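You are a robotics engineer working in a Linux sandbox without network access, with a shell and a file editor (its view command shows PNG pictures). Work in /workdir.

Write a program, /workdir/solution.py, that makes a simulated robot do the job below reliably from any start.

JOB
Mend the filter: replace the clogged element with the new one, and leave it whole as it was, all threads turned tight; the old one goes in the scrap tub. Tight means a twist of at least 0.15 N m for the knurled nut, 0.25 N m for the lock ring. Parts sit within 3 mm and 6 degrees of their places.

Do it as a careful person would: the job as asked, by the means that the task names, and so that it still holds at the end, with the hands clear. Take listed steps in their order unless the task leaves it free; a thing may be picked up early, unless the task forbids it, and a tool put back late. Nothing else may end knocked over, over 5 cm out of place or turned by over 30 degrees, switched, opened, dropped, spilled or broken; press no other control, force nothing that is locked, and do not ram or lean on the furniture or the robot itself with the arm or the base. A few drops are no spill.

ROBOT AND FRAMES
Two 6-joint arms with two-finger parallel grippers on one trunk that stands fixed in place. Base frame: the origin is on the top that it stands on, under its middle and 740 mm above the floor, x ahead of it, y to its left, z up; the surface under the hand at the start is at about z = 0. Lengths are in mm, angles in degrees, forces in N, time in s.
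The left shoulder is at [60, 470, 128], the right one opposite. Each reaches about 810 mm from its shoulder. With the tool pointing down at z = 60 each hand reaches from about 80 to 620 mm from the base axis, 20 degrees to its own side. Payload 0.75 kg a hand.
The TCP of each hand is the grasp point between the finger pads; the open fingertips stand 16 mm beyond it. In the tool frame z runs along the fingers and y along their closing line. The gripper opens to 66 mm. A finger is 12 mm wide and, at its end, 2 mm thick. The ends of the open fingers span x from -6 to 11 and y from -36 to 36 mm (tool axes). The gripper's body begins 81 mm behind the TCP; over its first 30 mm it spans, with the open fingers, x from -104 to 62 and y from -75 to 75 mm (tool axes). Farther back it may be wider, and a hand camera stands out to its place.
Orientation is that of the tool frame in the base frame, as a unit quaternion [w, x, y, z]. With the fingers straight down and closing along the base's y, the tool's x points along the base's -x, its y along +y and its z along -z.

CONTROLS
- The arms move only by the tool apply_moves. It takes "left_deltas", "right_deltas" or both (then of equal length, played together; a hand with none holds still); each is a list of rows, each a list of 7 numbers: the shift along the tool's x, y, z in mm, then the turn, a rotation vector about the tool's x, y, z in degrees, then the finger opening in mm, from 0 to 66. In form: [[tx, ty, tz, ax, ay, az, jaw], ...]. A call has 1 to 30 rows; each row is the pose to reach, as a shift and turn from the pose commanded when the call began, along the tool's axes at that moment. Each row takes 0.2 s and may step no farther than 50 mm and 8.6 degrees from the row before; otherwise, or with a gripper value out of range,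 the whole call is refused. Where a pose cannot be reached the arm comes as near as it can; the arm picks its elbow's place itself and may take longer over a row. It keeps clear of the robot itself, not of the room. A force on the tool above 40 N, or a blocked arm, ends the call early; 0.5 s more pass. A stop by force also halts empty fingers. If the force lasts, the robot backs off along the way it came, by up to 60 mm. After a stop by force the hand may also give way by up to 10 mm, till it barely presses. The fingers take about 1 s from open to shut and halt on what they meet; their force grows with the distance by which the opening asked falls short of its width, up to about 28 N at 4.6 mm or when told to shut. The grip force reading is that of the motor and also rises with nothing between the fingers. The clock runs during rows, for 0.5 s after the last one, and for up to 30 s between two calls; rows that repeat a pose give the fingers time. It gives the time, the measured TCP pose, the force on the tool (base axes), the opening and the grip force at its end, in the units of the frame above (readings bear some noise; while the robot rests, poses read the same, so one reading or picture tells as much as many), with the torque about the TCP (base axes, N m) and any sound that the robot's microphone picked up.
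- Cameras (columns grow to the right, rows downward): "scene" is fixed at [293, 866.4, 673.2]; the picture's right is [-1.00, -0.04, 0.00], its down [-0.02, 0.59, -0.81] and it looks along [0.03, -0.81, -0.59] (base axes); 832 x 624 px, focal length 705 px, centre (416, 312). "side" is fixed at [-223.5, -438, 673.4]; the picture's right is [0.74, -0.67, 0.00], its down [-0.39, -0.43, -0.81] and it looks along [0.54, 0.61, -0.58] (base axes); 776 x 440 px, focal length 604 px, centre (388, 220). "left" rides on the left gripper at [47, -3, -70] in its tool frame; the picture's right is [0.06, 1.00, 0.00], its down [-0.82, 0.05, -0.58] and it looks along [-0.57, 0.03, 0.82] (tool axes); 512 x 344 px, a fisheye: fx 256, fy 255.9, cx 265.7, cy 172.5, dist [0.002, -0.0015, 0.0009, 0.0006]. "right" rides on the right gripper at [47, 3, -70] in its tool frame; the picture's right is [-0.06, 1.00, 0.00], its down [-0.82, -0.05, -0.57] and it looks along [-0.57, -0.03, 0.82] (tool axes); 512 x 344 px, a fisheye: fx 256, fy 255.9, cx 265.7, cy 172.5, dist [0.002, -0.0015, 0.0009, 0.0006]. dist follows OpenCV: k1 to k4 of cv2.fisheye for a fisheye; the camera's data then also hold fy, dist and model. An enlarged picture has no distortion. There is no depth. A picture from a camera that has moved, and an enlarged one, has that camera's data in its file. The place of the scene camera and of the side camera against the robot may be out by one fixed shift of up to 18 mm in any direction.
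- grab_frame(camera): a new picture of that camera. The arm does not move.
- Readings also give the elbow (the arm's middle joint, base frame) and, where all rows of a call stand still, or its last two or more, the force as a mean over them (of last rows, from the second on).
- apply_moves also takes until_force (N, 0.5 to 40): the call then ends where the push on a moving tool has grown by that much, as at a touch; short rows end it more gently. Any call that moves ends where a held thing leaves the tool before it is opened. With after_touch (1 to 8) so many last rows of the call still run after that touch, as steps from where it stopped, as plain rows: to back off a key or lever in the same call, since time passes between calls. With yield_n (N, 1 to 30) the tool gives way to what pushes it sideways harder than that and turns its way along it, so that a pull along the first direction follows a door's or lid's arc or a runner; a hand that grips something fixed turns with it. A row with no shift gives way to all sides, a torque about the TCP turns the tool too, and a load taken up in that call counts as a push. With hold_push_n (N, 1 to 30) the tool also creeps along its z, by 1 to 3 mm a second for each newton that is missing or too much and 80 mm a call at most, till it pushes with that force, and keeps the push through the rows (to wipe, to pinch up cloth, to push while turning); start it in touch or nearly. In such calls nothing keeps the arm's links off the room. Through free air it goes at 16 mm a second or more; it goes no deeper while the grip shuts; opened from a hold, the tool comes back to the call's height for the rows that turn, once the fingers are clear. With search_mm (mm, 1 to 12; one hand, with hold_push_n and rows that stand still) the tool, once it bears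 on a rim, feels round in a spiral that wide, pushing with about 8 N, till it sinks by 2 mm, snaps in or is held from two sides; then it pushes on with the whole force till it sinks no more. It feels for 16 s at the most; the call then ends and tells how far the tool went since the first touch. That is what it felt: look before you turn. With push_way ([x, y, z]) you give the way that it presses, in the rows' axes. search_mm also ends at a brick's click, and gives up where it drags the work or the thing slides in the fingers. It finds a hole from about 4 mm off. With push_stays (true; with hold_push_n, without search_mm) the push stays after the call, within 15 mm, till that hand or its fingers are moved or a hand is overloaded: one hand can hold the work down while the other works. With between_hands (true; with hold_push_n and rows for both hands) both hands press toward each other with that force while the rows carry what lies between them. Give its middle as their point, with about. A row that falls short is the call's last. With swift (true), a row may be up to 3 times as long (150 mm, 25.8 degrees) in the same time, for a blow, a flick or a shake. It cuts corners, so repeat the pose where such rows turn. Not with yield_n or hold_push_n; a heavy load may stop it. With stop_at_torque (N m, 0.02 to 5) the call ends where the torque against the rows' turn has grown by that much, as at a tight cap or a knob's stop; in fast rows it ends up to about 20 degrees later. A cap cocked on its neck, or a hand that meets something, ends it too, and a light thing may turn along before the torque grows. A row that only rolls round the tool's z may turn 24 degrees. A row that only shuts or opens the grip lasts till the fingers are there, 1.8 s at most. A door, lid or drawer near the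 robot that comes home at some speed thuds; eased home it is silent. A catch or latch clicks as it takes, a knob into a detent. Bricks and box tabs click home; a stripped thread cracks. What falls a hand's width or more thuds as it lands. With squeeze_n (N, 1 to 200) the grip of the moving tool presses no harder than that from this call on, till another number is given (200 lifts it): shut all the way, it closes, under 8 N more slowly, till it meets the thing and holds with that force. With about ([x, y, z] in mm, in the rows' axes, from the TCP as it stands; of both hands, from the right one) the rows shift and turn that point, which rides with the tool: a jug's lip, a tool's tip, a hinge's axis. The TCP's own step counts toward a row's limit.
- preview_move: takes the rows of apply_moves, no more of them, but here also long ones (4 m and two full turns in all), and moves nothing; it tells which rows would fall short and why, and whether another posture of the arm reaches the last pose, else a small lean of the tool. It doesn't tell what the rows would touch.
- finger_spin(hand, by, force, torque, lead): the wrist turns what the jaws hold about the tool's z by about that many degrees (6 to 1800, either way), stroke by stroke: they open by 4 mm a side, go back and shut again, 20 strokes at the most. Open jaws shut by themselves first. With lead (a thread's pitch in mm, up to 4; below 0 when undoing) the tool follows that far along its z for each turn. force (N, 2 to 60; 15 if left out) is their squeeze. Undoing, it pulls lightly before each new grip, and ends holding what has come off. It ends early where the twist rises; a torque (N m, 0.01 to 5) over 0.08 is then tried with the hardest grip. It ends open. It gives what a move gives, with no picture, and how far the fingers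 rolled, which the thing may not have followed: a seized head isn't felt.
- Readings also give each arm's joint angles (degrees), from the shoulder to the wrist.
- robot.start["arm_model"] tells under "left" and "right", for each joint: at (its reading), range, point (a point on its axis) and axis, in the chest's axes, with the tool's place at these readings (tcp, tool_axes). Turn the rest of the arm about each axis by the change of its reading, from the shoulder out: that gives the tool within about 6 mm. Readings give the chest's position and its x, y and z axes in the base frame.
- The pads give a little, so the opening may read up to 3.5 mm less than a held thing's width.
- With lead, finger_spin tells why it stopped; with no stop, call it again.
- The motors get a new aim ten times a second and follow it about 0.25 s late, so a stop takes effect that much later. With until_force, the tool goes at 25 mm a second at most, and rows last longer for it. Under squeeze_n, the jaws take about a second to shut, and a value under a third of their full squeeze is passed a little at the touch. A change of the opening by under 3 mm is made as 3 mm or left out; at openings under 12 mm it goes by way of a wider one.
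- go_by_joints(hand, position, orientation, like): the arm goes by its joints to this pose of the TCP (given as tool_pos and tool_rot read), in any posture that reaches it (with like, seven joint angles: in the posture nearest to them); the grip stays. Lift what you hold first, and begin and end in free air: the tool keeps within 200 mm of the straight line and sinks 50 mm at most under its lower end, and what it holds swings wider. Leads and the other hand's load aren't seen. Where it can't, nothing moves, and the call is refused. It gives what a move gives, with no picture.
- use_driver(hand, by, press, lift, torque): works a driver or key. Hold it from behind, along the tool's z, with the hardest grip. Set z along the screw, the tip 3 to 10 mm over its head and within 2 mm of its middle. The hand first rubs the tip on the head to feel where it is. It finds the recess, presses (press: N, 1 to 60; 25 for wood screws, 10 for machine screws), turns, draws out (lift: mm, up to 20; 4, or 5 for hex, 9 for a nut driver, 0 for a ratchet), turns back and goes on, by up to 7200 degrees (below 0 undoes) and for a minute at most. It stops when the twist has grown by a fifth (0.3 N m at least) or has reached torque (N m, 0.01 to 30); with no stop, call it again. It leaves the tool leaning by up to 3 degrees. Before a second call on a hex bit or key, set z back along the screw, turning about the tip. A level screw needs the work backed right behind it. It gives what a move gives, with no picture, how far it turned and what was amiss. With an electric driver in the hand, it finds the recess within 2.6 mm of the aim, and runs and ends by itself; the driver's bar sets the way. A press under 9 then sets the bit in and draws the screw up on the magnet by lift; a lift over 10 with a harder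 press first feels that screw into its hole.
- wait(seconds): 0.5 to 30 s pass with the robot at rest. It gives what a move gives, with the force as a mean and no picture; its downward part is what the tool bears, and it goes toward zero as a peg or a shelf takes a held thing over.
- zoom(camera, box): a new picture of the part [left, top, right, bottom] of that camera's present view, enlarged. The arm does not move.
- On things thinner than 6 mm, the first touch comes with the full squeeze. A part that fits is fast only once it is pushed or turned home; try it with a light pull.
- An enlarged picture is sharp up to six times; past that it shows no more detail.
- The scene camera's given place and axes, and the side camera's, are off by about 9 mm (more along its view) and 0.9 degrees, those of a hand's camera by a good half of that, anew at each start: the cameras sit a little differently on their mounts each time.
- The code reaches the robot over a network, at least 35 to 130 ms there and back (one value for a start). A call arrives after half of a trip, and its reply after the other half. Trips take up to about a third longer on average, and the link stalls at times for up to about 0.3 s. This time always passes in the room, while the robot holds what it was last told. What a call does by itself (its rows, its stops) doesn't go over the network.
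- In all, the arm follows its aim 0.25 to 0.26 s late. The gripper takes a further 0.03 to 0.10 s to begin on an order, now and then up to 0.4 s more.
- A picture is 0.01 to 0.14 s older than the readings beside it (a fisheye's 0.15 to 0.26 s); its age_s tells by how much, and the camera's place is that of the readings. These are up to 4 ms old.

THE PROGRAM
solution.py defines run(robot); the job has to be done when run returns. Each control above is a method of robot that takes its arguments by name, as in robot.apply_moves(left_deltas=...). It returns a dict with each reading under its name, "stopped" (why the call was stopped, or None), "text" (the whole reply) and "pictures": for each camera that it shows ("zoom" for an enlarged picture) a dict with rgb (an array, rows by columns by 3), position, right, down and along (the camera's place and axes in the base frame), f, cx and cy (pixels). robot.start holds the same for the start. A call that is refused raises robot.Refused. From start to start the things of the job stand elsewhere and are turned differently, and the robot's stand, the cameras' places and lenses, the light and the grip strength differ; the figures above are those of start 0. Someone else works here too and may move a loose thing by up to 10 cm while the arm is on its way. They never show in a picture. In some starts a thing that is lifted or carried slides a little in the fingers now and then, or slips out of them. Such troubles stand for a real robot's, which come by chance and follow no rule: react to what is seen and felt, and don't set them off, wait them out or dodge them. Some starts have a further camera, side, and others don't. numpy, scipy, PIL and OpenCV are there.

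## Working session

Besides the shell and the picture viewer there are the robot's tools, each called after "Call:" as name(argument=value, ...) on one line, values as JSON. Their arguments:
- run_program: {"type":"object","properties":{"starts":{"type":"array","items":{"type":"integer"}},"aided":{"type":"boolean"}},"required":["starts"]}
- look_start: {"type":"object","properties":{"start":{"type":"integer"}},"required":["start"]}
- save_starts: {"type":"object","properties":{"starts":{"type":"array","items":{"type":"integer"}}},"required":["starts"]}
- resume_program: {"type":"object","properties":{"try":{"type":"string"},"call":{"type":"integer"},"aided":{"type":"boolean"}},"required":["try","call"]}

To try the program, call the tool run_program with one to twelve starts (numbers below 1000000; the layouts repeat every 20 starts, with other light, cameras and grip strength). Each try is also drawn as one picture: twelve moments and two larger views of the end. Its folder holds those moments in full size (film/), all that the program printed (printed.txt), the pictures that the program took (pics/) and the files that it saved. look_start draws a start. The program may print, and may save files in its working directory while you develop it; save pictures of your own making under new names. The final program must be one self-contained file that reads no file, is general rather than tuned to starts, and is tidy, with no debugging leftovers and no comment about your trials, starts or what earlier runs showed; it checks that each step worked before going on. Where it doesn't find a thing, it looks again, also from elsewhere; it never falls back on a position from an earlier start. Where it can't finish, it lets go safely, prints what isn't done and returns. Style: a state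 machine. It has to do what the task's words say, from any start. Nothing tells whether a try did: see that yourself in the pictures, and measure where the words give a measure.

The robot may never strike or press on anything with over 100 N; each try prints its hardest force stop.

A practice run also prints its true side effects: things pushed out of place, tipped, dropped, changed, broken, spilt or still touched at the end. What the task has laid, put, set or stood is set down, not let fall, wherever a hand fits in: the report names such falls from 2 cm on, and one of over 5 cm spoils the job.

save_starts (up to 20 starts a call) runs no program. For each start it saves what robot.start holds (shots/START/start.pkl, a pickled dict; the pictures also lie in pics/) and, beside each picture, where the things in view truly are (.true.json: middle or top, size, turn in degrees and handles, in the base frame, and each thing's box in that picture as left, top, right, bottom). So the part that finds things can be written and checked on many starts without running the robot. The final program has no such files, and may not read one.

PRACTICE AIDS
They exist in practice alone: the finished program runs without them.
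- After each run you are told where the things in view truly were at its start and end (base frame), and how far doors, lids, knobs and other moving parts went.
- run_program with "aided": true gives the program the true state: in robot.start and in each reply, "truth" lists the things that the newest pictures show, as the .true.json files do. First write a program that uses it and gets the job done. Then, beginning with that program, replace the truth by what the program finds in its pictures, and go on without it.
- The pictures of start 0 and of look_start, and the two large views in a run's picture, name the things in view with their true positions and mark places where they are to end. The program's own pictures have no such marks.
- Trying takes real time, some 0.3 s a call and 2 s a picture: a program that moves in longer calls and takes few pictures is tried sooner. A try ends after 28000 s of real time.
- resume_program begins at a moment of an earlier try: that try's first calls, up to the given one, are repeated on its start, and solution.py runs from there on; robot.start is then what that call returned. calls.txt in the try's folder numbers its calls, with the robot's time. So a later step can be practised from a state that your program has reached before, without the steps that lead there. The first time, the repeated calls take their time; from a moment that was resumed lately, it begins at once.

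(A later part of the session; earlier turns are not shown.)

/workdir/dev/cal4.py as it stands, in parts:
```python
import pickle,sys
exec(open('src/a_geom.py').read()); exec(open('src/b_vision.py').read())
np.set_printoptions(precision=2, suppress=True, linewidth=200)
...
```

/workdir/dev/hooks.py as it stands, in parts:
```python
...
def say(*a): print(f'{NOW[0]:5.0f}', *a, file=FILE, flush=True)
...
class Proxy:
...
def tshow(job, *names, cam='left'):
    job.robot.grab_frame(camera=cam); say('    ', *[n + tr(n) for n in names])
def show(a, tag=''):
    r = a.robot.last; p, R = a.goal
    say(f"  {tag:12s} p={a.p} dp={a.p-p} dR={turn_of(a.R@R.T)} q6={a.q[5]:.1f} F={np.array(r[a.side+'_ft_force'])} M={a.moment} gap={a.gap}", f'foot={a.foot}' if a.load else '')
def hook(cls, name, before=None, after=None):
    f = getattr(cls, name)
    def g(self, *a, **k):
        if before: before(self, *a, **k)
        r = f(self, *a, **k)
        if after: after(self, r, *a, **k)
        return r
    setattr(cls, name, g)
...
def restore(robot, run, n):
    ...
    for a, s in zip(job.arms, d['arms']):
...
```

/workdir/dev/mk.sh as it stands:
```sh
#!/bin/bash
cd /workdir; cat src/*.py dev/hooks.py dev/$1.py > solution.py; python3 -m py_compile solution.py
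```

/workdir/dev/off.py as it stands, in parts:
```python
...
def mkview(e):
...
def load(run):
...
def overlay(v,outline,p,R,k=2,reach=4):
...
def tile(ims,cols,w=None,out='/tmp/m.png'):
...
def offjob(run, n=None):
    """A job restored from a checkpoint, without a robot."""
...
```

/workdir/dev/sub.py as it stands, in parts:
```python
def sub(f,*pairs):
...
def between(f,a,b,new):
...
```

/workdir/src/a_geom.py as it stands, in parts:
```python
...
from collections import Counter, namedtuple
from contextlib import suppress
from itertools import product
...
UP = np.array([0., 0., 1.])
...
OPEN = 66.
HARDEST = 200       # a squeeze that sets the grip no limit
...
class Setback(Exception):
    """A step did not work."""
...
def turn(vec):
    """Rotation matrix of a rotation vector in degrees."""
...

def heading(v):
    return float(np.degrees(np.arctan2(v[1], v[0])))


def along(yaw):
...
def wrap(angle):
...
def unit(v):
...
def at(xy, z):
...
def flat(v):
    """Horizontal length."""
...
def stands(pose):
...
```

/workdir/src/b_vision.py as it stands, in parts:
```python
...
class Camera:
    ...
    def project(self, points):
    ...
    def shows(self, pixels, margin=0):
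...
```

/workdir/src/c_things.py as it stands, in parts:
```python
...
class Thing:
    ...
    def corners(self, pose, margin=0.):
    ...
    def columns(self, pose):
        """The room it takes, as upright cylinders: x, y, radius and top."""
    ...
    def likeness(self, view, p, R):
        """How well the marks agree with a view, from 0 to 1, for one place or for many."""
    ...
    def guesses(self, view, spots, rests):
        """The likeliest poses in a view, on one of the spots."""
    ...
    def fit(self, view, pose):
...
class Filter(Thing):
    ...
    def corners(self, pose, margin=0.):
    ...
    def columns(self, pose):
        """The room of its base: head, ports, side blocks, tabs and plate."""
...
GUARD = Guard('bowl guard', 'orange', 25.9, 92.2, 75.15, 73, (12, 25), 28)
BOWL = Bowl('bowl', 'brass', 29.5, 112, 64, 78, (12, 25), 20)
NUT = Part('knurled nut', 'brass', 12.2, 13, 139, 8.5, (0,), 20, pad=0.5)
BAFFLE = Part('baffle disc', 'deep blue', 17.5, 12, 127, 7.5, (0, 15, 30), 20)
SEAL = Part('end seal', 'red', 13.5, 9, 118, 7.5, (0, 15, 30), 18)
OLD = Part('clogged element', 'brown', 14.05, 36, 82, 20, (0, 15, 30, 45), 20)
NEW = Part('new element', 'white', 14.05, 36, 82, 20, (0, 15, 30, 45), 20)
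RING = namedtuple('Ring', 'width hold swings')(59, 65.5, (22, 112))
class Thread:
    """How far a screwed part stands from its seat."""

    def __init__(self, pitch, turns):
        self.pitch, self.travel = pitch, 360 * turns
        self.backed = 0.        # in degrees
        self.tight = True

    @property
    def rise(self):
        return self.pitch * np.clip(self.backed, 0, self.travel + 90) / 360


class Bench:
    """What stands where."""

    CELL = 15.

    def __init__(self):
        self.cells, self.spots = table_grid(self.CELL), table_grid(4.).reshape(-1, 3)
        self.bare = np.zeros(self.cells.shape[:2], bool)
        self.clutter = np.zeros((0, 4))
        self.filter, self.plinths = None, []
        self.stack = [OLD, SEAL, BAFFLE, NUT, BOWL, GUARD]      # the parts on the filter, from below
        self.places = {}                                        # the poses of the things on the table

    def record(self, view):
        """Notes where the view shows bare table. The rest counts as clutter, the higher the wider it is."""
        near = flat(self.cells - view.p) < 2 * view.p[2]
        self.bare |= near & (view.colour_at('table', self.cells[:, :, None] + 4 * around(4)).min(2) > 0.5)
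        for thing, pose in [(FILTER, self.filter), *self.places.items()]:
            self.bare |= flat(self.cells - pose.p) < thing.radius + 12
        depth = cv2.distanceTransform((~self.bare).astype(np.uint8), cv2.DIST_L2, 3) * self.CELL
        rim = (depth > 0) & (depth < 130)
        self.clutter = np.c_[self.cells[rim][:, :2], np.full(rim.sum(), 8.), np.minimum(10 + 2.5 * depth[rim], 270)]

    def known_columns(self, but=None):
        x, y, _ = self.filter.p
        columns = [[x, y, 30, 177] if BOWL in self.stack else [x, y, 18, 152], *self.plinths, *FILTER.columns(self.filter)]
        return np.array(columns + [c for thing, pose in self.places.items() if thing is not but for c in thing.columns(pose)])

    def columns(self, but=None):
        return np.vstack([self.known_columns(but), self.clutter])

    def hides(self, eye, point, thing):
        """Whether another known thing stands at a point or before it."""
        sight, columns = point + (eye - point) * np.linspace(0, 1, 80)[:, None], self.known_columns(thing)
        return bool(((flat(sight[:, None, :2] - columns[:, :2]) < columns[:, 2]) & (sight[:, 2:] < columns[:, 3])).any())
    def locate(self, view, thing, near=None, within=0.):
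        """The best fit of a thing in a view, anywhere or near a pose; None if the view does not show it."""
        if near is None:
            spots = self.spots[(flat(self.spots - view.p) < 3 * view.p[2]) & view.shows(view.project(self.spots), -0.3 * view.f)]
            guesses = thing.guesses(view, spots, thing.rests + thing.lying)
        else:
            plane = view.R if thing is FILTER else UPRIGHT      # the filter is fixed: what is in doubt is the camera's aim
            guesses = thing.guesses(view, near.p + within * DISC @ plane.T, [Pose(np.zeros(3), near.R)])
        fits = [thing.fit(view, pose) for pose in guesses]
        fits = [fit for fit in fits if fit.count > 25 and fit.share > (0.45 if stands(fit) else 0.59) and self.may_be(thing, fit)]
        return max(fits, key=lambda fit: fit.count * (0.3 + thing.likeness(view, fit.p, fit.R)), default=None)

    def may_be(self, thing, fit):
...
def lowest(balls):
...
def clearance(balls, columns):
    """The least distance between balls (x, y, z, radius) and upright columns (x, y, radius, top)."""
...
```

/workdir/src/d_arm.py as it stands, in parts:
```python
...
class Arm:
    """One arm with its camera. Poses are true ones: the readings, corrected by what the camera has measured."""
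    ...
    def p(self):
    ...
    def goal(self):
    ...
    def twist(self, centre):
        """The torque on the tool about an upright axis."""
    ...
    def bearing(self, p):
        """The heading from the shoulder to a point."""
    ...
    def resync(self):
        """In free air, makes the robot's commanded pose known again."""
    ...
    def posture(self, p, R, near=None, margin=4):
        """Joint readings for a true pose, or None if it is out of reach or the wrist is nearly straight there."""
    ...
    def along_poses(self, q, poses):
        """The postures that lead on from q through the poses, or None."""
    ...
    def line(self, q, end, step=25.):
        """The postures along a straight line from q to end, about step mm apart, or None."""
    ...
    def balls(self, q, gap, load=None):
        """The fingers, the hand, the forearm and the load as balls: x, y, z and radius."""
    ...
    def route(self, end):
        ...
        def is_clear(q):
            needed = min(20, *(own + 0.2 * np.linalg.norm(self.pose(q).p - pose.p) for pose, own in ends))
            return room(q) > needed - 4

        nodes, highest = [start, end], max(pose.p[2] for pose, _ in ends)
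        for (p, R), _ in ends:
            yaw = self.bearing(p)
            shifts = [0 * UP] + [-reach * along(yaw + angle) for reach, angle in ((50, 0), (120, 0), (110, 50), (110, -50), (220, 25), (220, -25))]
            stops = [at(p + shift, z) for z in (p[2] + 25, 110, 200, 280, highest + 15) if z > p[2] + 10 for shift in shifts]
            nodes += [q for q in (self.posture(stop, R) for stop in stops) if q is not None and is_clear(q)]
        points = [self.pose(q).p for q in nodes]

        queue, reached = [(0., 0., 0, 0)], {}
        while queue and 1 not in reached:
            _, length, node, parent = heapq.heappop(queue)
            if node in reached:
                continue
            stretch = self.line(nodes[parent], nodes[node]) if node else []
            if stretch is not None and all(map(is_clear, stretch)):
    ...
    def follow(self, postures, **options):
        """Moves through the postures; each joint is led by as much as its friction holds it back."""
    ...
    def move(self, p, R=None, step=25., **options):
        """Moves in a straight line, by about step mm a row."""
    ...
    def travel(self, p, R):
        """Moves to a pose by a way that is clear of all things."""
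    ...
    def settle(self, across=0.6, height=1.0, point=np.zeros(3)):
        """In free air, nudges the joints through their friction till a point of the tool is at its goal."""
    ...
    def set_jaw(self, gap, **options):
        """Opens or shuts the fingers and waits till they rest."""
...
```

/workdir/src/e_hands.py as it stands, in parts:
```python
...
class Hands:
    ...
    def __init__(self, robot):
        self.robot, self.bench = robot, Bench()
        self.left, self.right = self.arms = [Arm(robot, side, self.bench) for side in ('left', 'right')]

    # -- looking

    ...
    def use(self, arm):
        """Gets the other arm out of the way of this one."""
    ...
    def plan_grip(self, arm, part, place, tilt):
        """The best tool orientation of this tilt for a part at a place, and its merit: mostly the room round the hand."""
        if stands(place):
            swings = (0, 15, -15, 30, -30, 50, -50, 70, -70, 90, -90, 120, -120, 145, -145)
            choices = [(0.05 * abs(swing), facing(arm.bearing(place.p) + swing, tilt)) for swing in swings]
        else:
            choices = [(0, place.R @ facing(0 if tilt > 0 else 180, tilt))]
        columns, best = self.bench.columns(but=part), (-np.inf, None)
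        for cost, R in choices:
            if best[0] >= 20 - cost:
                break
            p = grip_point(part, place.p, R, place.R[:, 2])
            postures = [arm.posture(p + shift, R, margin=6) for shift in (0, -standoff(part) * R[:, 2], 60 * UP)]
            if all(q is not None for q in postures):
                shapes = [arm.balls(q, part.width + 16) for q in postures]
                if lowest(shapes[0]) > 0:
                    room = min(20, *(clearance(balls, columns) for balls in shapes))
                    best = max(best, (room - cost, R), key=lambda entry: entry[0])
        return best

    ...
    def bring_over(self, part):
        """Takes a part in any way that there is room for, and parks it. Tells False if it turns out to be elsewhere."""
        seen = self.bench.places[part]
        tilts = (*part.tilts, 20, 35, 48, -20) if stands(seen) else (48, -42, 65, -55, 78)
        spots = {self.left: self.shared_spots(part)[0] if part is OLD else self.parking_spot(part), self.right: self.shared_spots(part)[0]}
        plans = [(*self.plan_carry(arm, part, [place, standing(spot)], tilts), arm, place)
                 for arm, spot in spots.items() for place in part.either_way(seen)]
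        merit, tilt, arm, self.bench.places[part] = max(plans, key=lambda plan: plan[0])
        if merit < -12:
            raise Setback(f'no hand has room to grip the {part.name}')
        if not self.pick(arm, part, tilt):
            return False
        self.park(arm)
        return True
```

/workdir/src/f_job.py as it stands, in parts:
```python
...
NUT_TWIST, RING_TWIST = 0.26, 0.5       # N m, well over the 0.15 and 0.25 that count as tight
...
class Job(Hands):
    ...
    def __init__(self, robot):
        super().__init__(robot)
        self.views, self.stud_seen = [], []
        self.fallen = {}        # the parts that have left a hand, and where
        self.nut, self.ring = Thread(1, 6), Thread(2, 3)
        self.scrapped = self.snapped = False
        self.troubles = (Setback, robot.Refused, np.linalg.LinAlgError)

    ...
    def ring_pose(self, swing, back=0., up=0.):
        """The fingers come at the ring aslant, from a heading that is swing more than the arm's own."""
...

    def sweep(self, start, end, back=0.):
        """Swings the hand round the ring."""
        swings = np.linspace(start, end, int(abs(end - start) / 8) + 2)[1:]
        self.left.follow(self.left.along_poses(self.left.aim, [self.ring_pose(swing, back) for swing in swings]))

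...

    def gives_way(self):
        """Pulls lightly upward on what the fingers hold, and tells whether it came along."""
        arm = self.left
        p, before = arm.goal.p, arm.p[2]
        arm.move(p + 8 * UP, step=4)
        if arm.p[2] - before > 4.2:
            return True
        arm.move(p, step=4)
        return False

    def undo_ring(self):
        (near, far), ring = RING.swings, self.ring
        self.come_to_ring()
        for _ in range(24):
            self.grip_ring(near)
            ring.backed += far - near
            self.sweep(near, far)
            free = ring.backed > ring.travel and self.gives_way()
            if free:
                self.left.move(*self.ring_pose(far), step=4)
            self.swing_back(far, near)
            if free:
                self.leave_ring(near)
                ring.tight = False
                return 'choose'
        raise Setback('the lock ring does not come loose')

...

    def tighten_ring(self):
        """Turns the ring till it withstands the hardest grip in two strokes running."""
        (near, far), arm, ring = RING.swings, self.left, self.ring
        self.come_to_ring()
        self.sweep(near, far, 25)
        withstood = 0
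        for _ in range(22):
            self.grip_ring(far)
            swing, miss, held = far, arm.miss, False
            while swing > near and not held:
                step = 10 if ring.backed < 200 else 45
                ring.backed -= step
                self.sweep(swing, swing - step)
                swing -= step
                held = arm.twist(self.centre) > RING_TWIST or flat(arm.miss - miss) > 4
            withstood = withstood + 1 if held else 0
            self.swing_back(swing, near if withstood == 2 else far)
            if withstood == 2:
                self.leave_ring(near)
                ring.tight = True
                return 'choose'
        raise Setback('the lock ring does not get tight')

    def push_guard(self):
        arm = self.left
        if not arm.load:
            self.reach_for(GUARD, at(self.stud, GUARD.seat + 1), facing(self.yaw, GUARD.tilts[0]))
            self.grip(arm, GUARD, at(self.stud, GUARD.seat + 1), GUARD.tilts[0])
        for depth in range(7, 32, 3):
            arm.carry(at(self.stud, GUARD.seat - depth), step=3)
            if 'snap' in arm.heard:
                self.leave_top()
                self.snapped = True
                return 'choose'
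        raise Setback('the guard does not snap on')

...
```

```bash
cd /workdir && grep -n "new element" runs/030_start38/log.txt | head -12 | cut -c1-220; cat > /tmp/a2.py <<'EOF'
exec(open('/workdir/dev/off.py').read())
job=offjob('030_start38'); L=load('030_start38'); b=job.bench; b.places={}; b.stack=[OLD,SEAL,BAFFLE,NUT,BOWL,GUARD]; b.bare[:]=True
ims=[]
for i,e in enumerate(L[:32]):
    if not e['fisheye']: continue
    v=mkview(e)
    f=b.locate(v,NEW)
    if f is None: continue
    spots = b.spots[(flat(b.spots - v.p) < 3 * v.p[2]) & v.shows(v.project(b.spots), -0.3 * v.f)]
    print(e['tag'], [(g.p.round(), bool(stands(g)), g.count, round(g.share,2), round(float(NEW.likeness(v,g.p,g.R)),2)) for g in (NEW.fit(v,p) for p in NEW.guesses(v,spots,NEW.rests+NEW.lying)) if g.count>25 and g.share>.45], '->', f.p, stands(f))
    c=v.project(f.p).astype(int); im=overlay(v,NEW.outline,f.p,f.R,k=4); x,y=np.clip(c*4-160,0,None); ims.append(cv2.resize(im[y:y+320,x:x+320],(320,320)))
tile(ims,5)
EOF
python3 /tmp/a2.py
```

```text
26:  199     scrap tub [ 319.99 -116.85] new element [115.66  24.58]
34:  221     scrap tub [ 319.99 -116.85] new element [115.66  24.58]
42:  240     scrap tub [ 319.99 -116.85] new element [115.66  24.58] bowl guard [331.63 602.41]
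47:  470     scrap tub [ 319.99 -116.85] new element [115.66  24.58] bowl guard [331.63 602.41]
54:  499     scrap tub [ 319.99 -116.85] new element [115.66  24.58] bowl guard [331.63 602.41]
62:  517     scrap tub [ 319.99 -116.85] new element [115.66  24.58] bowl guard [331.63 602.41] bowl [348.78 451.77]
77:  648     scrap tub [ 319.99 -116.85] new element [115.66  24.58] bowl guard [331.63 602.41] bowl [348.78 451.77]
85:  666     scrap tub [ 319.99 -116.85] new element [115.66  24.58] bowl guard [331.63 602.41] bowl [348.78 451.77] knurled nut [ 89.72 178.68]
93:  692     scrap tub [ 319.99 -116.85] new element [115.66  24.58] bowl guard [331.63 602.41] bowl [348.78 451.77] knurled nut [ 89.72 178.68]
101:  709     scrap tub [ 319.99 -116.85] new element [115.66  24.58] bowl guard [331.63 602.41] bowl [348.78 451.77] knurled nut [ 89.72 178.68] baffle disc [166.81 192.85]
109:  735     scrap tub [ 319.99 -116.85] new element [115.66  24.58] bowl guard [331.63 602.41] bowl [348.78 451.77] knurled nut [ 89.72 178.68] baffle disc [166.81 192.85]
117:  752     scrap tub [ 319.99 -116.85] new element [115.66  24.58] bowl guard [331.63 602.41] bowl [348.78 451.77] knurled nut [ 89.72 178.68] baffle disc [166.81 192.85] end seal [ 14.01 178.  ]
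0 12s glance [(array([556., 217.,  14.]), False, 52, 0.49, 0.35), (array([149.,  72.,  -0.]), True, 49, 0.94, 0.37), (array([556., 217.,  14.]), False, 52, 0.49, 0.34), (array([138.,  60.,  14.]), False, 39, 0.81, 0.34), (array([135.,  63.,  14.]), False, 35, 0.65, 0.33)] -> [149.16  72.37  -0.05] True
4 32s glance [(array([107.,  42.,  14.]), False, 85, 0.8, 0.7), (array([127.,  48.,   0.]), True, 92, 0.87, 0.73), (array([107.,  42.,  14.]), False, 85, 0.8, 0.7), (array([107.,  41.,  14.]), False, 87, 0.82, 0.7), (array([108.,  39.,  14.]), False, 70, 0.66, 0.66), (array([143.,  46.,  14.]), False, 69, 0.65, 0.58), (array([110.,  37.,  14.]), False, 56, 0.53, 0.54)] -> [127.16  48.22   0.05] True
10 62s glance [(array([126.,  46.,  -0.]), True, 98, 0.92, 0.74), (array([112.,  28.,  14.]), False, 99, 0.93, 0.75), (array([112.,  28.,  14.]), False, 98, 0.92, 0.74), (array([112.,  28.,  14.]), False, 99, 0.93, 0.74), (array([112.,  28.,  14.]), False, 98, 0.92, 0.75), (array([112.,  28.,  14.]), False, 101, 0.95, 0.73), (array([112.,  28.,  14.]), False, 97, 0.92, 0.75)] -> [112.16  27.56  13.98] False
11 69s glance [(array([126.,  45.,  -0.]), True, 104, 0.98, 0.72), (array([118.,  25.,  14.]), False, 105, 0.99, 0.73), (array([118.,  24.,  14.]), False, 104, 0.98, 0.73), (array([118.,  25.,  14.]), False, 104, 0.98, 0.73), (array([118.,  24.,  14.]), False, 104, 0.98, 0.73), (array([118.,  25.,  14.]), False, 104, 0.98, 0.73), (array([118.,  24.,  14.]), False, 105, 0.99, 0.73)] -> [118.05  24.56  13.84] False
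15 94s glance [(array([123.,  47.,  -0.]), True, 104, 0.98, 0.71), (array([114.,  22.,  14.]), False, 106, 1.0, 0.75), (array([114.,  22.,  14.]), False, 106, 1.0, 0.75), (array([123.,  47.,  -0.]), True, 104, 0.98, 0.71), (array([114.,  24.,  14.]), False, 106, 1.0, 0.75), (array([114.,  22.,  14.]), False, 105, 0.99, 0.75), (array([115.,  25.,  14.]), False, 105, 0.99, 0.75)] -> [113.85  22.39  14.1 ] False
17 113s glance [(array([157.,  19.,  -0.]), True, 75, 0.71, 0.72), (array([ 585., -193.,   14.]), False, 54, 0.51, 0.43), (array([167.,   8.,  14.]), False, 53, 0.5, 0.45), (array([168.,   6.,  14.]), False, 49, 0.46, 0.44)] -> [156.66  19.19  -0.23] True
18 120s glance [(array([156.,  21.,  -0.]), True, 64, 0.6, 0.69), (array([161.,   4.,  14.]), False, 53, 0.5, 0.4), (array([161.,   4.,  14.]), False, 55, 0.52, 0.39), (array([161.,   4.,  14.]), False, 55, 0.52, 0.39)] -> [156.35  21.19  -0.14] True
19 124s glance [(array([167., -11.,  14.]), False, 84, 0.79, 0.72), (array([159.,  -1.,  -0.]), True, 82, 0.77, 0.71), (array([167., -11.,  14.]), False, 83, 0.78, 0.72), (array([167., -11.,  14.]), False, 83, 0.78, 0.72), (array([167., -11.,  14.]), False, 84, 0.79, 0.72), (array([159.,  -1.,  -0.]), True, 82, 0.77, 0.7), (array([167., -11.,  14.]), False, 85, 0.8, 0.73)] -> [167.46 -10.67  13.93] False
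20 131s glance [(array([162., -14.,  14.]), False, 101, 0.95, 0.72), (array([156.,  -2.,  -0.]), True, 99, 0.93, 0.74), (array([162., -14.,  14.]), False, 100, 0.94, 0.72), (array([162., -14.,  14.]), False, 100, 0.94, 0.73), (array([163., -13.,  14.]), False, 97, 0.92, 0.72), (array([162., -14.,  14.]), False, 100, 0.94, 0.73), (array([165.,  -9.,  14.]), False, 48, 0.45, 0.47)] -> [162.42 -13.57  13.87] False
24 166s glance [(array([132.,  57.,   0.]), True, 89, 0.84, 0.66), (array([143.,  49.,  14.]), False, 89, 0.84, 0.65), (array([143.,  49.,  14.]), False, 89, 0.84, 0.65), (array([143.,  49.,  14.]), False, 87, 0.82, 0.65), (array([143.,  49.,  14.]), False, 91, 0.86, 0.65), (array([114.,  70.,  14.]), False, 70, 0.66, 0.71)] -> [142.72  48.52  14.09] False
26 173s glance [(array([132.,  54.,   0.]), True, 91, 0.86, 0.75), (array([141.,  42.,  14.]), False, 93, 0.88, 0.71), (array([141.,  42.,  14.]), False, 92, 0.87, 0.71), (array([141.,  42.,  14.]), False, 93, 0.88, 0.71), (array([141.,  42.,  14.]), False, 92, 0.87, 0.71), (array([139.,  42.,  14.]), False, 93, 0.88, 0.69), (array([142.,  43.,  14.]), False, 85, 0.8, 0.73)] -> [132.31  54.29   0.1 ] True
28 177s glance [(array([130.,  48.,   0.]), True, 75, 0.71, 0.59), (array([137.,  38.,  14.]), False, 72, 0.68, 0.64), (array([137.,  37.,  14.]), False, 77, 0.73, 0.62), (array([138.,  39.,  14.]), False, 74, 0.7, 0.67), (array([143.,  43.,  14.]), False, 54, 0.51, 0.64)] -> [138.33  38.62  14.11] False
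```

View /tmp/m.png

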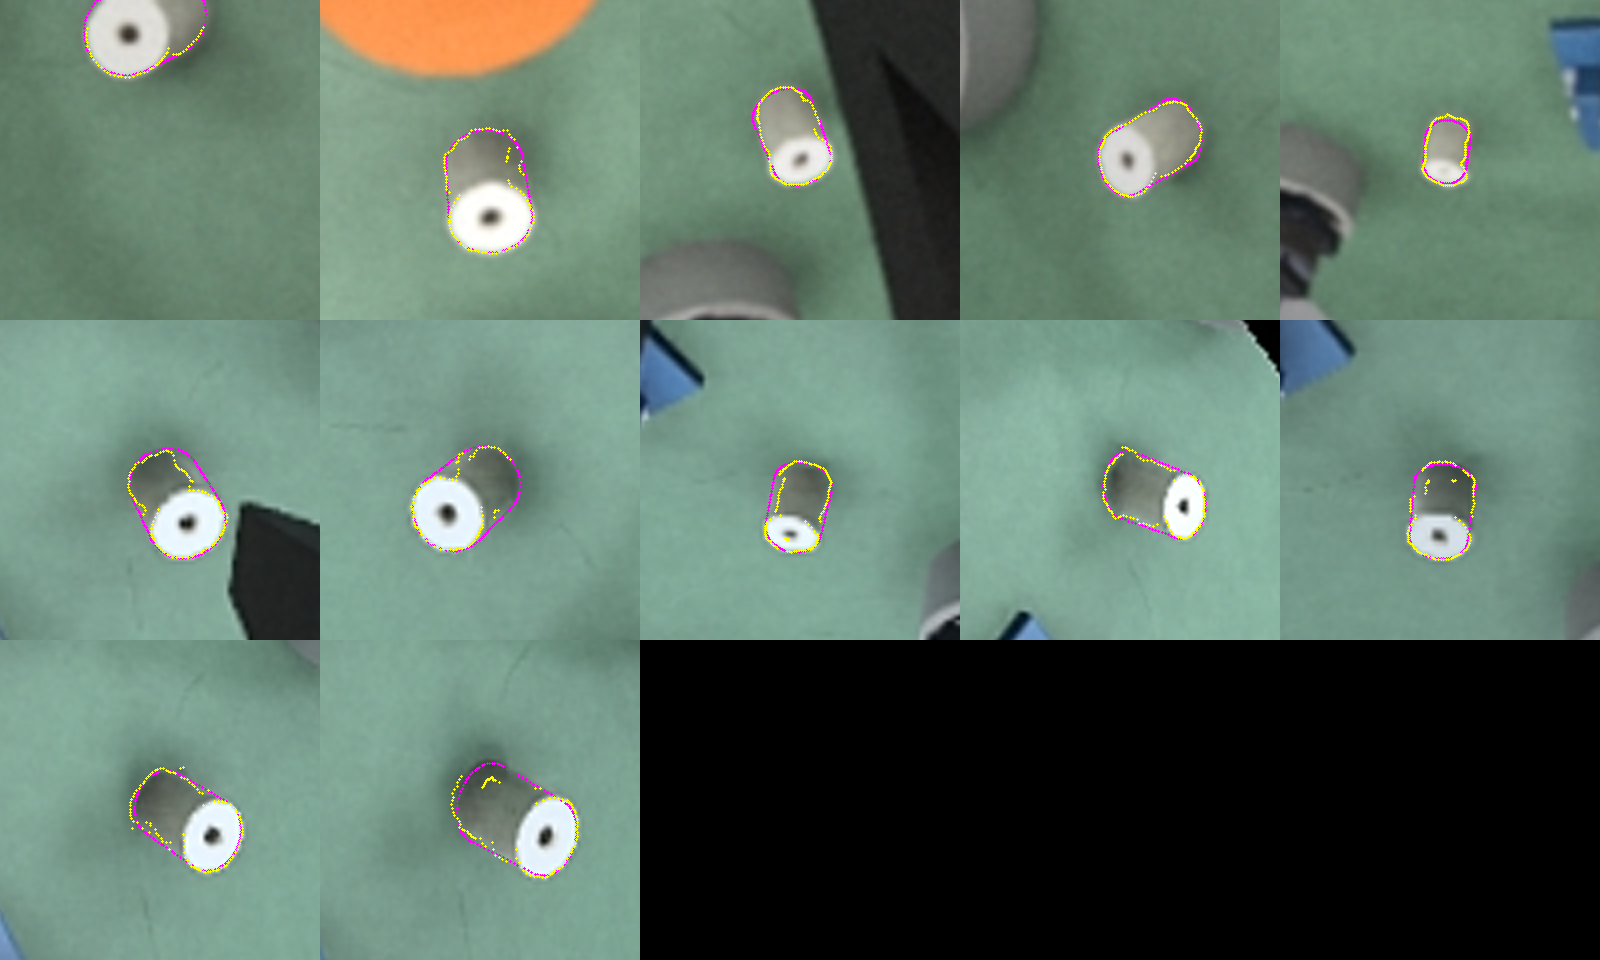

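```bash
cd /workdir && sed -n '215,240p' runs/030_start39/calls.txt | cut -c1-330; grep -n "note\|errors\|check" runs/030_start39/log.txt | head -14 | cut -c1-220; grep -h "gives_way" runs/030_*/log.txt | tr '\n' ' '; cat > /tmp/a3.py <<'EOF'
exec(open('/workdir/dev/off.py').read())
job=offjob('030_start39',239); arm=job.left
print(arm.aim, arm.goal, job.centre)
end=arm.posture(*job.ring_pose(22,70,32)); print(end)
cols=job.bench.columns()
for q in (arm.aim,end): print(clearance(arm.balls(q,66),cols), lowest(arm.balls(q,66)))
p,R=arm.goal
for z in (142,200,280):
  for sh in (0,50,120):
    q=arm.posture(at(p-sh*along(arm.bearing(p)),z),R); print(z,sh,q, q is not None and clearance(arm.balls(q,66),cols), q is not None and arm.line(arm.aim,q) is not None, q is not None and arm.line(q,end) is not None)
print(arm.chain.range)
EOF
python3 /tmp/a3.py
```

```text
215 436.1 s apply_moves
216 439.5 s apply_moves
217 440.9 s apply_moves
218 442.9 s apply_moves
219 446.4 s apply_moves
220 448.4 s apply_moves
221 449.4 s apply_moves
222 450.7 s apply_moves
223 451.9 s apply_moves
224 455.3 s apply_moves
225 456.6 s apply_moves
226 458.0 s apply_moves
227 459.1 s wait
228 459.1 s grab_frame
229 460.2 s wait
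230 460.3 s grab_frame
231 460.4 s grab_frame
232 461.5 s apply_moves
233 462.9 s apply_moves
234 465.3 s apply_moves
235 466.1 s go_by_joints
236 467.3 s apply_moves
237 468.4 s apply_moves
238 469.5 s wait
239 470.6 s wait
240 471.8 s apply_moves
2:   13   note left v1 p=[320.79  53.3    0.67] n=151 share=0.94 miss=0.16 x=[ 0.43 -0.47 -0.66  0.03  0.07 -0.22]
3:   21   note left v3 p=[323.98  60.64  -0.25] n=164 share=0.94 miss=0.16 x=[-0.41 -0.21  0.75  0.07  0.01  0.06]
4:   35   note left v5 p=[326.75  52.2    0.15] n=182 share=0.96 miss=0.18 x=[ 0.04 -0.11  0.34 -0.05  0.    0.04]
5:   35   check 3 [0.15 0.42 1.4 ] [-0.6   0.17 -0.22 -0.33 -0.94 -2.29  1.73 -1.11  0.52  0.08  0.57  0.12  2.5   5.76 -1.88]
6:   42   note left v6 p=[267.6  146.84 232.99] n=66 share=0.82 miss=0.21 x=[-0.38  0.22  0.68  0.22 -0.26 -0.01]
7:   42   errors [-0.66 -0.02 -0.05 -0.31 -0.93 -2.49  1.37 -0.96  1.16  0.1   0.6   0.1   2.41  6.59 -2.02]
8:   43   note left v7 p=[329.7   54.38  -0.53] n=156 share=0.91 miss=0.19 x=[ 0.57 -0.08 -0.53 -0.06 -0.21  0.19]
9:   49   note left v8 p=[329.25  55.77  -0.33] n=89 share=0.90 miss=0.23 x=[ 0.63  1.27 -0.34 -0.04  0.16 -0.19]
10:   57   note left v9 p=[329.9   54.11  -0.25] n=162 share=0.94 miss=0.15 x=[ 0.35 -0.33 -0.25  0.08  0.09  0.08]
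11:   57   check 7 [0.43 0.79 1.45] [-0.74  0.24 -0.47 -0.3  -0.77 -2.78  1.41 -0.96  1.13  0.11  0.62  0.1   3.65  6.05 -2.19]
15:  160   note right v23 p=[212.1  -88.99  -2.16] n=80 share=1.00 miss=0.03 x=[ 0.72  0.03 -2.18 -0.42  1.92 -0.83]
17:  172   note right v25 p=[221.12 -93.23  -0.75] n=73 share=0.91 miss=0.05 x=[-1.11  0.88 -0.75 -0.36 -0.14  0.18]
19:  180   note right v27 p=[223.64 -86.11   0.53] n=59 share=0.74 miss=0.06 x=[-0.06  1.66  0.53 -0.39 -0.08  0.06]
21:  184   note right v29 p=[222.63 -87.46   0.3 ] n=64 share=0.80 miss=0.10 x=[ 0.    1.36  0.3  -0.24  0.06 -0.02]
  462   gives_way True   664   gives_way True   474   gives_way True   683   gives_way True   465   gives_way True   661   gives_way True   456   gives_way True   642   gives_way True   469   gives_way True   668   gives_way True   459   gives_way True   656   gives_way True   458   gives_way True   640   gives_way True   457   gives_way True   460   gives_way True   647   gives_way True   471   gives_way True   689   gives_way True   470   gives_way True   672   gives_way True   454   gives_way True   642   gives_way True [ 74.01  59.15  26.11 -38.9  120.69 118.15] Pose(p=array([308.53,  23.01, 113.61]), R=array([[-0.42, -0.82,  0.4 ],
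       [-0.58,  0.58,  0.58],
       [-0.7 ,  0.01, -0.71]])) [329.84  54.07   0.  ]
[ 72.83   0.67 125.23 -59.66  30.24  87.27]
13.118615709456101 95.56346277440358
39.45242987146095 93.39261266711647
142 0 None False False False
142 50 [ 75.15  40.36  56.2  -35.13 112.37 126.77] -20.977946537192373 True True
142 120 [ 77.14  25.55  81.8  -32.28 104.51 134.79] 18.856022528788504 True True
200 0 None False False False
200 50 [ 75.15  40.1   45.58 -38.33 121.07 119.48] 4.951968194597555 True True
200 120 [ 77.14  23.04  74.49 -34.03 112.7  129.11] 37.90111938215122 True True
280 0 None False False False
280 50 None False False False
280 120 None False False False
[[-175.  175.]
 [-104.   70.]
 [   2.  178.]
 [-175.  175.]
 [-105.  126.]
 [-175.  175.]]
```

```bash
cd /workdir && grep CHECKPOINT runs/030_start39/log.txt | head -4; cat > dev/s9.py <<'EOF'
hook(Arm, 'move', after=lambda s, r, *a, **k: show(s, 'moved'))
hook(Arm, 'set_jaw', after=lambda s, r, *a, **k: show(s, 'jaw'))
hook(Job, 'sweep', after=lambda s, r, *a, **k: (show(s.left, 'swept'), tshow(s, 'lock ring', 'bowl')))
hook(Job, 'gives_way', after=lambda s, r: tshow(s, 'lock ring', 'bowl'))
def run(robot):
    job, state = restore(robot, '030_start39', N)
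    try: job.undo_ring()
    except Setback as e: say('SETBACK', e); show(job.left); tshow(job, 'lock ring', 'bowl')
EOF
N=$(grep "CHECKPOINT undo_ring" runs/030_start39/log.txt | head -1 | awk '{print $5}'); echo $N; sed -i "s/, N)/, $N)/" dev/s9.py; dev/mk.sh s9
```

```text
  206 CHECKPOINT take_off call 93 ['bowl guard']
  239 CHECKPOINT put_aside call 115 ['bowl']
  259 CHECKPOINT undo_ring call 129 ['bowl']
  470 CHECKPOINT put_aside call 238 ['bowl']
129
```

Call:
resume_program(try="030_start39", call=129, aided=true)

```text
start 39: the program ran to its end; ended at 480 s after 140 calls; force stops 0; side effects: none; picture: runs/031_start39/film.png
truly, at the start (base frame, mm): swirl vane middle [320.0, 50.0, 76.0], turned -90.0 degrees; new element middle [424.0, -18.0, 18.0], turned -178.0 degrees; clear filter bowl middle [320.0, 50.0, 120.0], turned -90.0 degrees; knurled nut middle [320.0, 50.0, 145.0], turned -90.0 degrees; lock ring middle [320.0, 50.0, 64.0], turned -90.0 degrees; bowl guard middle [320.0, 50.0, 121.0], turned -90.0 degrees; clogged element middle [320.0, 50.0, 100.0], turned -90.0 degrees; scrap tub top [216.0, -83.0, 4.0], turned -179.0 degrees; scrap tub middle [216.0, -83.0, 23.0], turned -179.0 degrees; leaflet middle [624.0, 33.0, 133.0], turned -98.0 degrees
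truly, at the end (base frame, mm): swirl vane middle [320.0, 50.0, 76.0], turned -90.0 degrees; new element middle [424.0, -18.0, 18.0], turned -178.0 degrees; end seal middle [320.0, 50.0, 122.0], turned -90.0 degrees; baffle disc middle [320.0, 50.0, 133.0], turned -90.0 degrees; clear filter bowl middle [320.0, 49.0, 120.0], turned -90.0 degrees; knurled nut middle [320.0, 50.0, 145.0], turned -90.0 degrees; lock ring middle [320.0, 50.0, 71.0], turned -2.0 degrees; bowl guard middle [329.0, 597.0, 46.0], turned -8.0 degrees; clogged element middle [320.0, 50.0, 100.0], turned -90.0 degrees; scrap tub top [216.0, -83.0, 4.0], turned -179.0 degrees; scrap tub middle [216.0, -83.0, 23.0], turned -179.0 degrees; leaflet middle [624.0, 33.0, 133.0], turned -98.0 degrees
```

```bash
cd /workdir && tail -32 runs/031_start39/log.txt | cut -c1-200
```

```text
  422   swept        p=[308.43  68.5   79.84] dp=[ 1.38 -1.54  2.27] dR=[-0.32 -0.15  0.2 ] q6=92.4 F=[ 0.9 -1.4 -1.4] M=[-0.05  0.   -0.02] gap=66.0 
  422      lock ring[truth [320.0, 50.0] z60.0 yaw 87.0 tilt 0 age 0] bowl[truth [320.0, 50.0] z64.0 yaw -90.0 tilt 0 age 0]
  424   moved        p=[327.24  55.28  77.37] dp=[-0.29 -0.41 -0.2 ] dR=[-0.24  0.23 -0.06] q6=86.8 F=[-0.3  1.3 -0.5] M=[-0.03 -0.02 -0.02] gap=66.0 
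  427   jaw          p=[328.35  55.68  77.57] dp=[ 0.83 -0.01  0.  ] dR=[-0.12  0.2   0.22] q6=86.6 F=[ 1.8 -0.1 -0.1] M=[-0.27 -0.06 -0.1 ] gap=57.2 
  430   swept        p=[328.96  53.    77.92] dp=[ 0.75  1.25 -0.15] dR=[-0.32  0.11  0.34] q6=126.5 F=[-0.6  1.2 -1.1] M=[-0.17 -0.34 -0.03] gap=57.2 
  430      lock ring[truth [320.0, 50.0] z60.0 yaw 177.0 tilt 0 age 0] bowl[truth [320.0, 50.0] z64.0 yaw -90.0 tilt 0 age 0]
  432   jaw          p=[329.27  52.2   77.84] dp=[ 1.05  0.45 -0.23] dR=[-0.47  0.03  0.17] q6=126.5 F=[ 0.4 -3.5 -0.3] M=[0.02 0.01 0.12] gap=66.0 
  434   moved        p=[312.84  31.6   79.29] dp=[-1.03  0.33  1.22] dR=[-0.02  0.36 -0.04] q6=124.7 F=[ 0.   1.2 -1.2] M=[ 0.06 -0.02  0.03] gap=66.0 
  437   swept        p=[308.22  69.2   79.24] dp=[ 1.17 -0.84  1.17] dR=[-0.39 -0.02  0.14] q6=92.5 F=[ 0.2 -0.5 -0.2] M=[-0.05  0.   -0.02] gap=66.0 
  437      lock ring[truth [320.0, 50.0] z60.0 yaw 177.0 tilt 0 age 0] bowl[truth [320.0, 50.0] z64.0 yaw -90.0 tilt 0 age 0]
  439   moved        p=[326.84  55.76  78.59] dp=[-0.68  0.07  0.52] dR=[-0.18  0.21  0.08] q6=86.5 F=[-0.6  2.4 -0.8] M=[-0.04  0.01 -0.07] gap=66.0 
  441   jaw          p=[327.56  56.16  78.69] dp=[0.04 0.48 0.62] dR=[0.02 0.15 0.16] q6=86.1 F=[-0.1  1.2 -0.8] M=[-0.21 -0.05 -0.07] gap=57.2 
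  445   swept        p=[328.37  51.9   79.13] dp=[0.15 0.15 0.56] dR=[-0.19  0.06  0.14] q6=126.2 F=[-0.6  0.7 -0.5] M=[-0.04 -0.15 -0.04] gap=57.2 
  445      lock ring[truth [320.0, 50.0] z61.0 yaw -93.0 tilt 0 age 0] bowl[truth [320.0, 50.0] z64.0 yaw -90.0 tilt 0 age 0]
  446   jaw          p=[328.37  51.8   79.23] dp=[0.16 0.05 0.66] dR=[-0.21  0.1   0.08] q6=126.1 F=[-2.1  5.2 -0.2] M=[ 0.   -0.06  0.  ] gap=66.0 
  448   moved        p=[312.93  31.29  78.8 ] dp=[-0.93  0.02  0.23] dR=[ 0.07  0.16 -0.3 ] q6=124.6 F=[-2.4  9.5 -0.1] M=[-0.02 -0.04  0.03] gap=66.0 
  452   swept        p=[306.92  67.98  79.23] dp=[-0.13 -2.06  0.66] dR=[-0.06 -0.28 -0.2 ] q6=92.2 F=[-0.1  0.3  0. ] M=[ 0.01 -0.01  0.  ] gap=66.0 
  452      lock ring[truth [320.0, 50.0] z61.0 yaw -92.0 tilt 0 age 0] bowl[truth [320.0, 50.0] z64.0 yaw -90.0 tilt 0 age 0]
  453   moved        p=[326.02  54.36  76.45] dp=[-1.5  -1.33 -2.12] dR=[-0.23  0.23 -0.07] q6=87.3 F=[ 0.4  1.5 -0.8] M=[-0.06  0.01 -0.04] gap=66.0 
  462    slow settle 9s [1.12 0.9  1.12] bias [-0.08 -0.04 -0.1  -0.02  0.   -0.04]
  465   jaw          p=[327.32  56.27  79.26] dp=[-0.21  0.58  0.69] dR=[-0.07 -0.19  0.17] q6=87.1 F=[-2.1  2.2  0.2] M=[ 0.02  0.24 -0.05] gap=57.2 
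  468   swept        p=[329.28  51.42  83.57] dp=[ 1.06 -0.33  4.5 ] dR=[-0.42 -0.49  0.06] q6=126.2 F=[-2.3  8.7 -1.1] M=[-0.09  0.01  0.04] gap=57.2 
  468      lock ring[truth [321.0, 49.0] z65.0 yaw -3.0 tilt 1 age 0] bowl[truth [320.0, 50.0] z64.0 yaw -89.0 tilt 0 age 0]
  469   moved        p=[328.89  51.14  88.18] dp=[ 0.67 -0.61  1.11] dR=[-0.17 -0.31 -0.09] q6=125.4 F=[ 1.4 -3.9 -0.4] M=[-0.03 -0.05 -0.07] gap=57.2 
  469   gives_way True
  469      lock ring[truth [320.0, 50.0] z70.0 yaw -3.0 tilt 1 age 0] bowl[truth [320.0, 49.0] z64.0 yaw -90.0 tilt 0 age 0]
  471   moved        p=[328.07  51.61  78.72] dp=[-0.14 -0.14 -0.35] dR=[ 0.1   0.26 -0.12] q6=125.8 F=[ 1.6 -2.8 -0.1] M=[0.36 0.43 0.15] gap=57.2 
  473   jaw          p=[328.38  51.11  78.53] dp=[ 0.16 -0.64 -0.54] dR=[ 0.04  0.15 -0.23] q6=125.8 F=[ 0.5 -2.4  0. ] M=[0.08 0.13 0.  ] gap=66.0 
  475   moved        p=[314.25  30.72  79.62] dp=[ 0.38 -0.55  0.55] dR=[-0.17 -0.02 -0.14] q6=124.6 F=[ 0.9 -4.1  0.2] M=[0.01 0.   0.01] gap=66.0 
  478   swept        p=[309.16  69.21  81.49] dp=[ 2.1  -0.83  2.41] dR=[-0.33 -0.1  -0.09] q6=91.3 F=[-0.4  1.4  0.1] M=[-0.07  0.03 -0.04] gap=66.0 
  478      lock ring[truth [320.0, 50.0] z61.0 yaw -2.0 tilt 0 age 0] bowl[truth [320.0, 49.0] z64.0 yaw -90.0 tilt 0 age 0]
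  480   moved        p=[271.68  96.29 111.99] dp=[1.49 0.43 0.92] dR=[-0.12 -0.33 -0.18] q6=87.5 F=[-0.3  0.2 -0.6] M=[ 0.05 -0.05  0.02] gap=66.0 
```

```bash
cd /workdir && cat dev/sub.py && cat > /tmp/ed1.py <<'EOF'
exec(open('/workdir/dev/sub.py').read())
sub('src/a_geom.py', "from contextlib import suppress", "from contextlib import contextmanager, suppress")
sub('src/a_geom.py', '''def heading(v):''', '''def plumb(R):
    """The nearest tool orientation with the fingers straight down."""
    return turn(unit(np.cross(UP, R[:, 2])) * np.degrees(np.arccos(np.clip(-R[2, 2], -1, 1)))) @ R


def heading(v):''')
sub('src/c_things.py', '''        return max(fits, key=lambda fit: fit.count * (0.3 + thing.likeness(view, fit.p, fit.R)), default=None)
''', '''
        def merit(fit):     # seen aslant, a part has the same outline standing and lying
            return fit.count * (0.3 + thing.likeness(view, fit.p, fit.R)) * (1 if stands(fit) else 0.75)

        return max(fits, key=merit, default=None)
''')
sub('src/d_arm.py', '''            nodes += [q for q in (self.posture(stop, R) for stop in stops) if q is not None and is_clear(q)]
''', '''            for stop in stops:
                q = self.posture(stop, R)
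                q = self.posture(stop, plumb(R)) if q is None else q
                if q is not None and is_clear(q):
                    nodes.append(q)
''')
sub('src/e_hands.py', "if lowest(shapes[0]) > 0:", "if lowest(shapes[0]) > part.corners(place)[:, 2].min():")
sub('src/e_hands.py', '''        self.left, self.right = self.arms = [Arm(robot, side, self.bench) for side in ('left', 'right')]
''', '''        self.left, self.right = self.arms = [Arm(robot, side, self.bench) for side in ('left', 'right')]
        self.astray = {}        # the parts that have fallen or need a closer look, and about where
''', '''        if merit < -12:
            raise''', '''        if merit < -12:
            self.astray.setdefault(part, seen.p)
            raise''')
sub('src/f_job.py', '''        self.fallen = {}        # the parts that have left a hand, and where
''', '')
s=open('src/f_job.py').read().replace('self.fallen','self.astray'); open('src/f_job.py','w').write(s)
between('src/f_job.py', "    def sweep(self, start", "    def gives_way(self)", '''    @property
    def swing(self):
        return wrap(heading(self.left.goal.R[:, 2]) - self.yaw)

    def sweep(self, end, back=0.):
        """Swings the hand round the ring."""
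        swings = np.linspace(self.swing, end, int(abs(end - self.swing) / 8) + 2)[1:]
        self.left.follow(self.left.along_poses(self.left.aim, [self.ring_pose(swing, back) for swing in swings]))

    @contextmanager
    def at_ring(self):
        """Brings the left hand before the ring, and whatever happens takes it away by the same way."""
        arm, near = self.use(self.left), RING.swings[0]
        arm.set_jaw(OPEN)
        arm.travel(*self.ring_pose(near, 70, 32))
        try:
            arm.move(*self.ring_pose(near, 25), step=12)
            yield
        finally:
            self.swing_back(near)
            arm.move(*self.ring_pose(near, 70, 32))

    def grip_ring(self):
        arm = self.left
        arm.move(*self.ring_pose(self.swing), step=8)
        arm.settle(1.5, 1.5)
        arm.set_jaw(0, squeeze_n=HARDEST)
        if not -5 < arm.gap - RING.width < 2:
            raise Setback('the fingers have missed the lock ring')

    def swing_back(self, end):
        """Lets go of the ring and swings round it at a distance."""
        arm = self.left
        arm.set_jaw(OPEN)
        arm.move(*self.ring_pose(self.swing, 25), step=12)
        arm.resync()
        self.sweep(end, 25)

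''')
between('src/f_job.py', "    def undo_ring(self)", "    @property\n    def nut_foot", '''    def undo_ring(self):
        (near, far), ring = RING.swings, self.ring
        with self.at_ring():
            for _ in range(24):
                self.grip_ring()
                ring.backed += far - near
                self.sweep(far)
                if ring.backed > ring.travel and self.gives_way():
                    self.left.move(*self.ring_pose(far, up=4), step=4)
                    ring.tight = False
                    return 'choose'
                self.swing_back(near)
        raise Setback('the lock ring does not come loose')

''')
between('src/f_job.py', "    def tighten_ring(self)", "    def push_guard(self)", '''    def tighten_ring(self):
        """Turns the ring till it withstands the hardest grip in two strokes running."""
        (near, far), arm, ring = RING.swings, self.left, self.ring
        withstood = 0
        with self.at_ring():
            for _ in range(22):
                self.swing_back(far)
                self.grip_ring()
                miss, held = arm.miss, False
                while self.swing > near + 1 and not held:
                    step = 10 if ring.backed < 200 else 45
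                    ring.backed -= step
                    self.sweep(self.swing - step)
                    held = arm.twist(self.centre) > RING_TWIST or flat(arm.miss - miss) > 4
                withstood = withstood + 1 if held else 0
                if withstood == 2:
                    ring.tight = True
                    return 'choose'
        raise Setback('the lock ring does not get tight')

''')
EOF
python3 /tmp/ed1.py && sed -n '/def ring_pose/,/def nut_foot/p' src/f_job.py | head -30; cat /tmp/ly.py
```

```text
def sub(f,*pairs):
    s=open(f).read()
    for a,b in zip(pairs[::2],pairs[1::2]):
        assert a in s,(f,a); s=s.replace(a,b)
    open(f,'w').write(s)
def between(f,a,b,new):
    s=open(f).read(); i=s.index(a); j=s.index(b,i) if b else len(s)
    open(f,'w').write(s[:i]+new+s[j:])
    def ring_pose(self, swing, back=0., up=0.):
        """The fingers come at the ring aslant, from a heading that is swing more than the arm's own."""
        R = facing(self.yaw + swing, 45)
        return Pose(at(self.centre - back * along(self.yaw + swing), RING.hold + self.ring.rise + up) - R @ [3, 0, 7], R)

    @property
    def swing(self):
        return wrap(heading(self.left.goal.R[:, 2]) - self.yaw)

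    def sweep(self, end, back=0.):
        """Swings the hand round the ring."""
        swings = np.linspace(self.swing, end, int(abs(end - self.swing) / 8) + 2)[1:]
        self.left.follow(self.left.along_poses(self.left.aim, [self.ring_pose(swing, back) for swing in swings]))

    @contextmanager
    def at_ring(self):
        """Brings the left hand before the ring, and whatever happens takes it away by the same way."""
        arm, near = self.use(self.left), RING.swings[0]
        arm.set_jaw(OPEN)
        arm.travel(*self.ring_pose(near, 70, 32))
        try:
            arm.move(*self.ring_pose(near, 25), step=12)
            yield
        finally:
            self.swing_back(near)
            arm.move(*self.ring_pose(near, 70, 32))

    def grip_ring(self):
        arm = self.left
        arm.move(*self.ring_pose(self.swing), step=8)
exec(open('/workdir/dev/off.py').read())
import time
from multiprocessing import Pool
P={p.name:p for p in (GUARD,BOWL,NUT,BAFFLE,SEAL,OLD)}
def one(s):
    run=f'029_start{s}'; job=offjob(run); b=job.bench; b.fallen=list(P.values()); b.places={k:v for k,v in b.places.items() if k in (TUB,NEW)}; b.stack=[]; out=[]; row={}
    for k,e in enumerate(load(run)):
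        if 'truth' not in e: continue
        part=P[e['part']]; t=e['truth']; v=mkview(e); t0=time.time(); f=b.locate(v,part); t0=time.time()-t0
        if f is None: d='None'
        else:
            mid=f.p+part.height/2*f.R[:,2]; d=f"{'up' if stands(f) else 'L%4.0f'%heading(f.R[:,2])} d{flat(mid-e['near']):.0f} n{f.count} s{f.share:.2f}"
        row.setdefault(part.name,[f"{s:2d} v{k} {part.name[:7]:7s} t{t['tilt']:<3d} z{t['foot_top_z'][0]:<4.0f}"]).append(f'{d:24s} {t0:.1f}')
    return [' | '.join(r) for r in row.values()]
if __name__=='__main__':
    R=sum(Pool(2).map(one,(0,4,5,6,10,12,14,18)),[])
    for r in sorted(R,key=lambda r:r.split()[2]+r.split()[3]): print(r)
```

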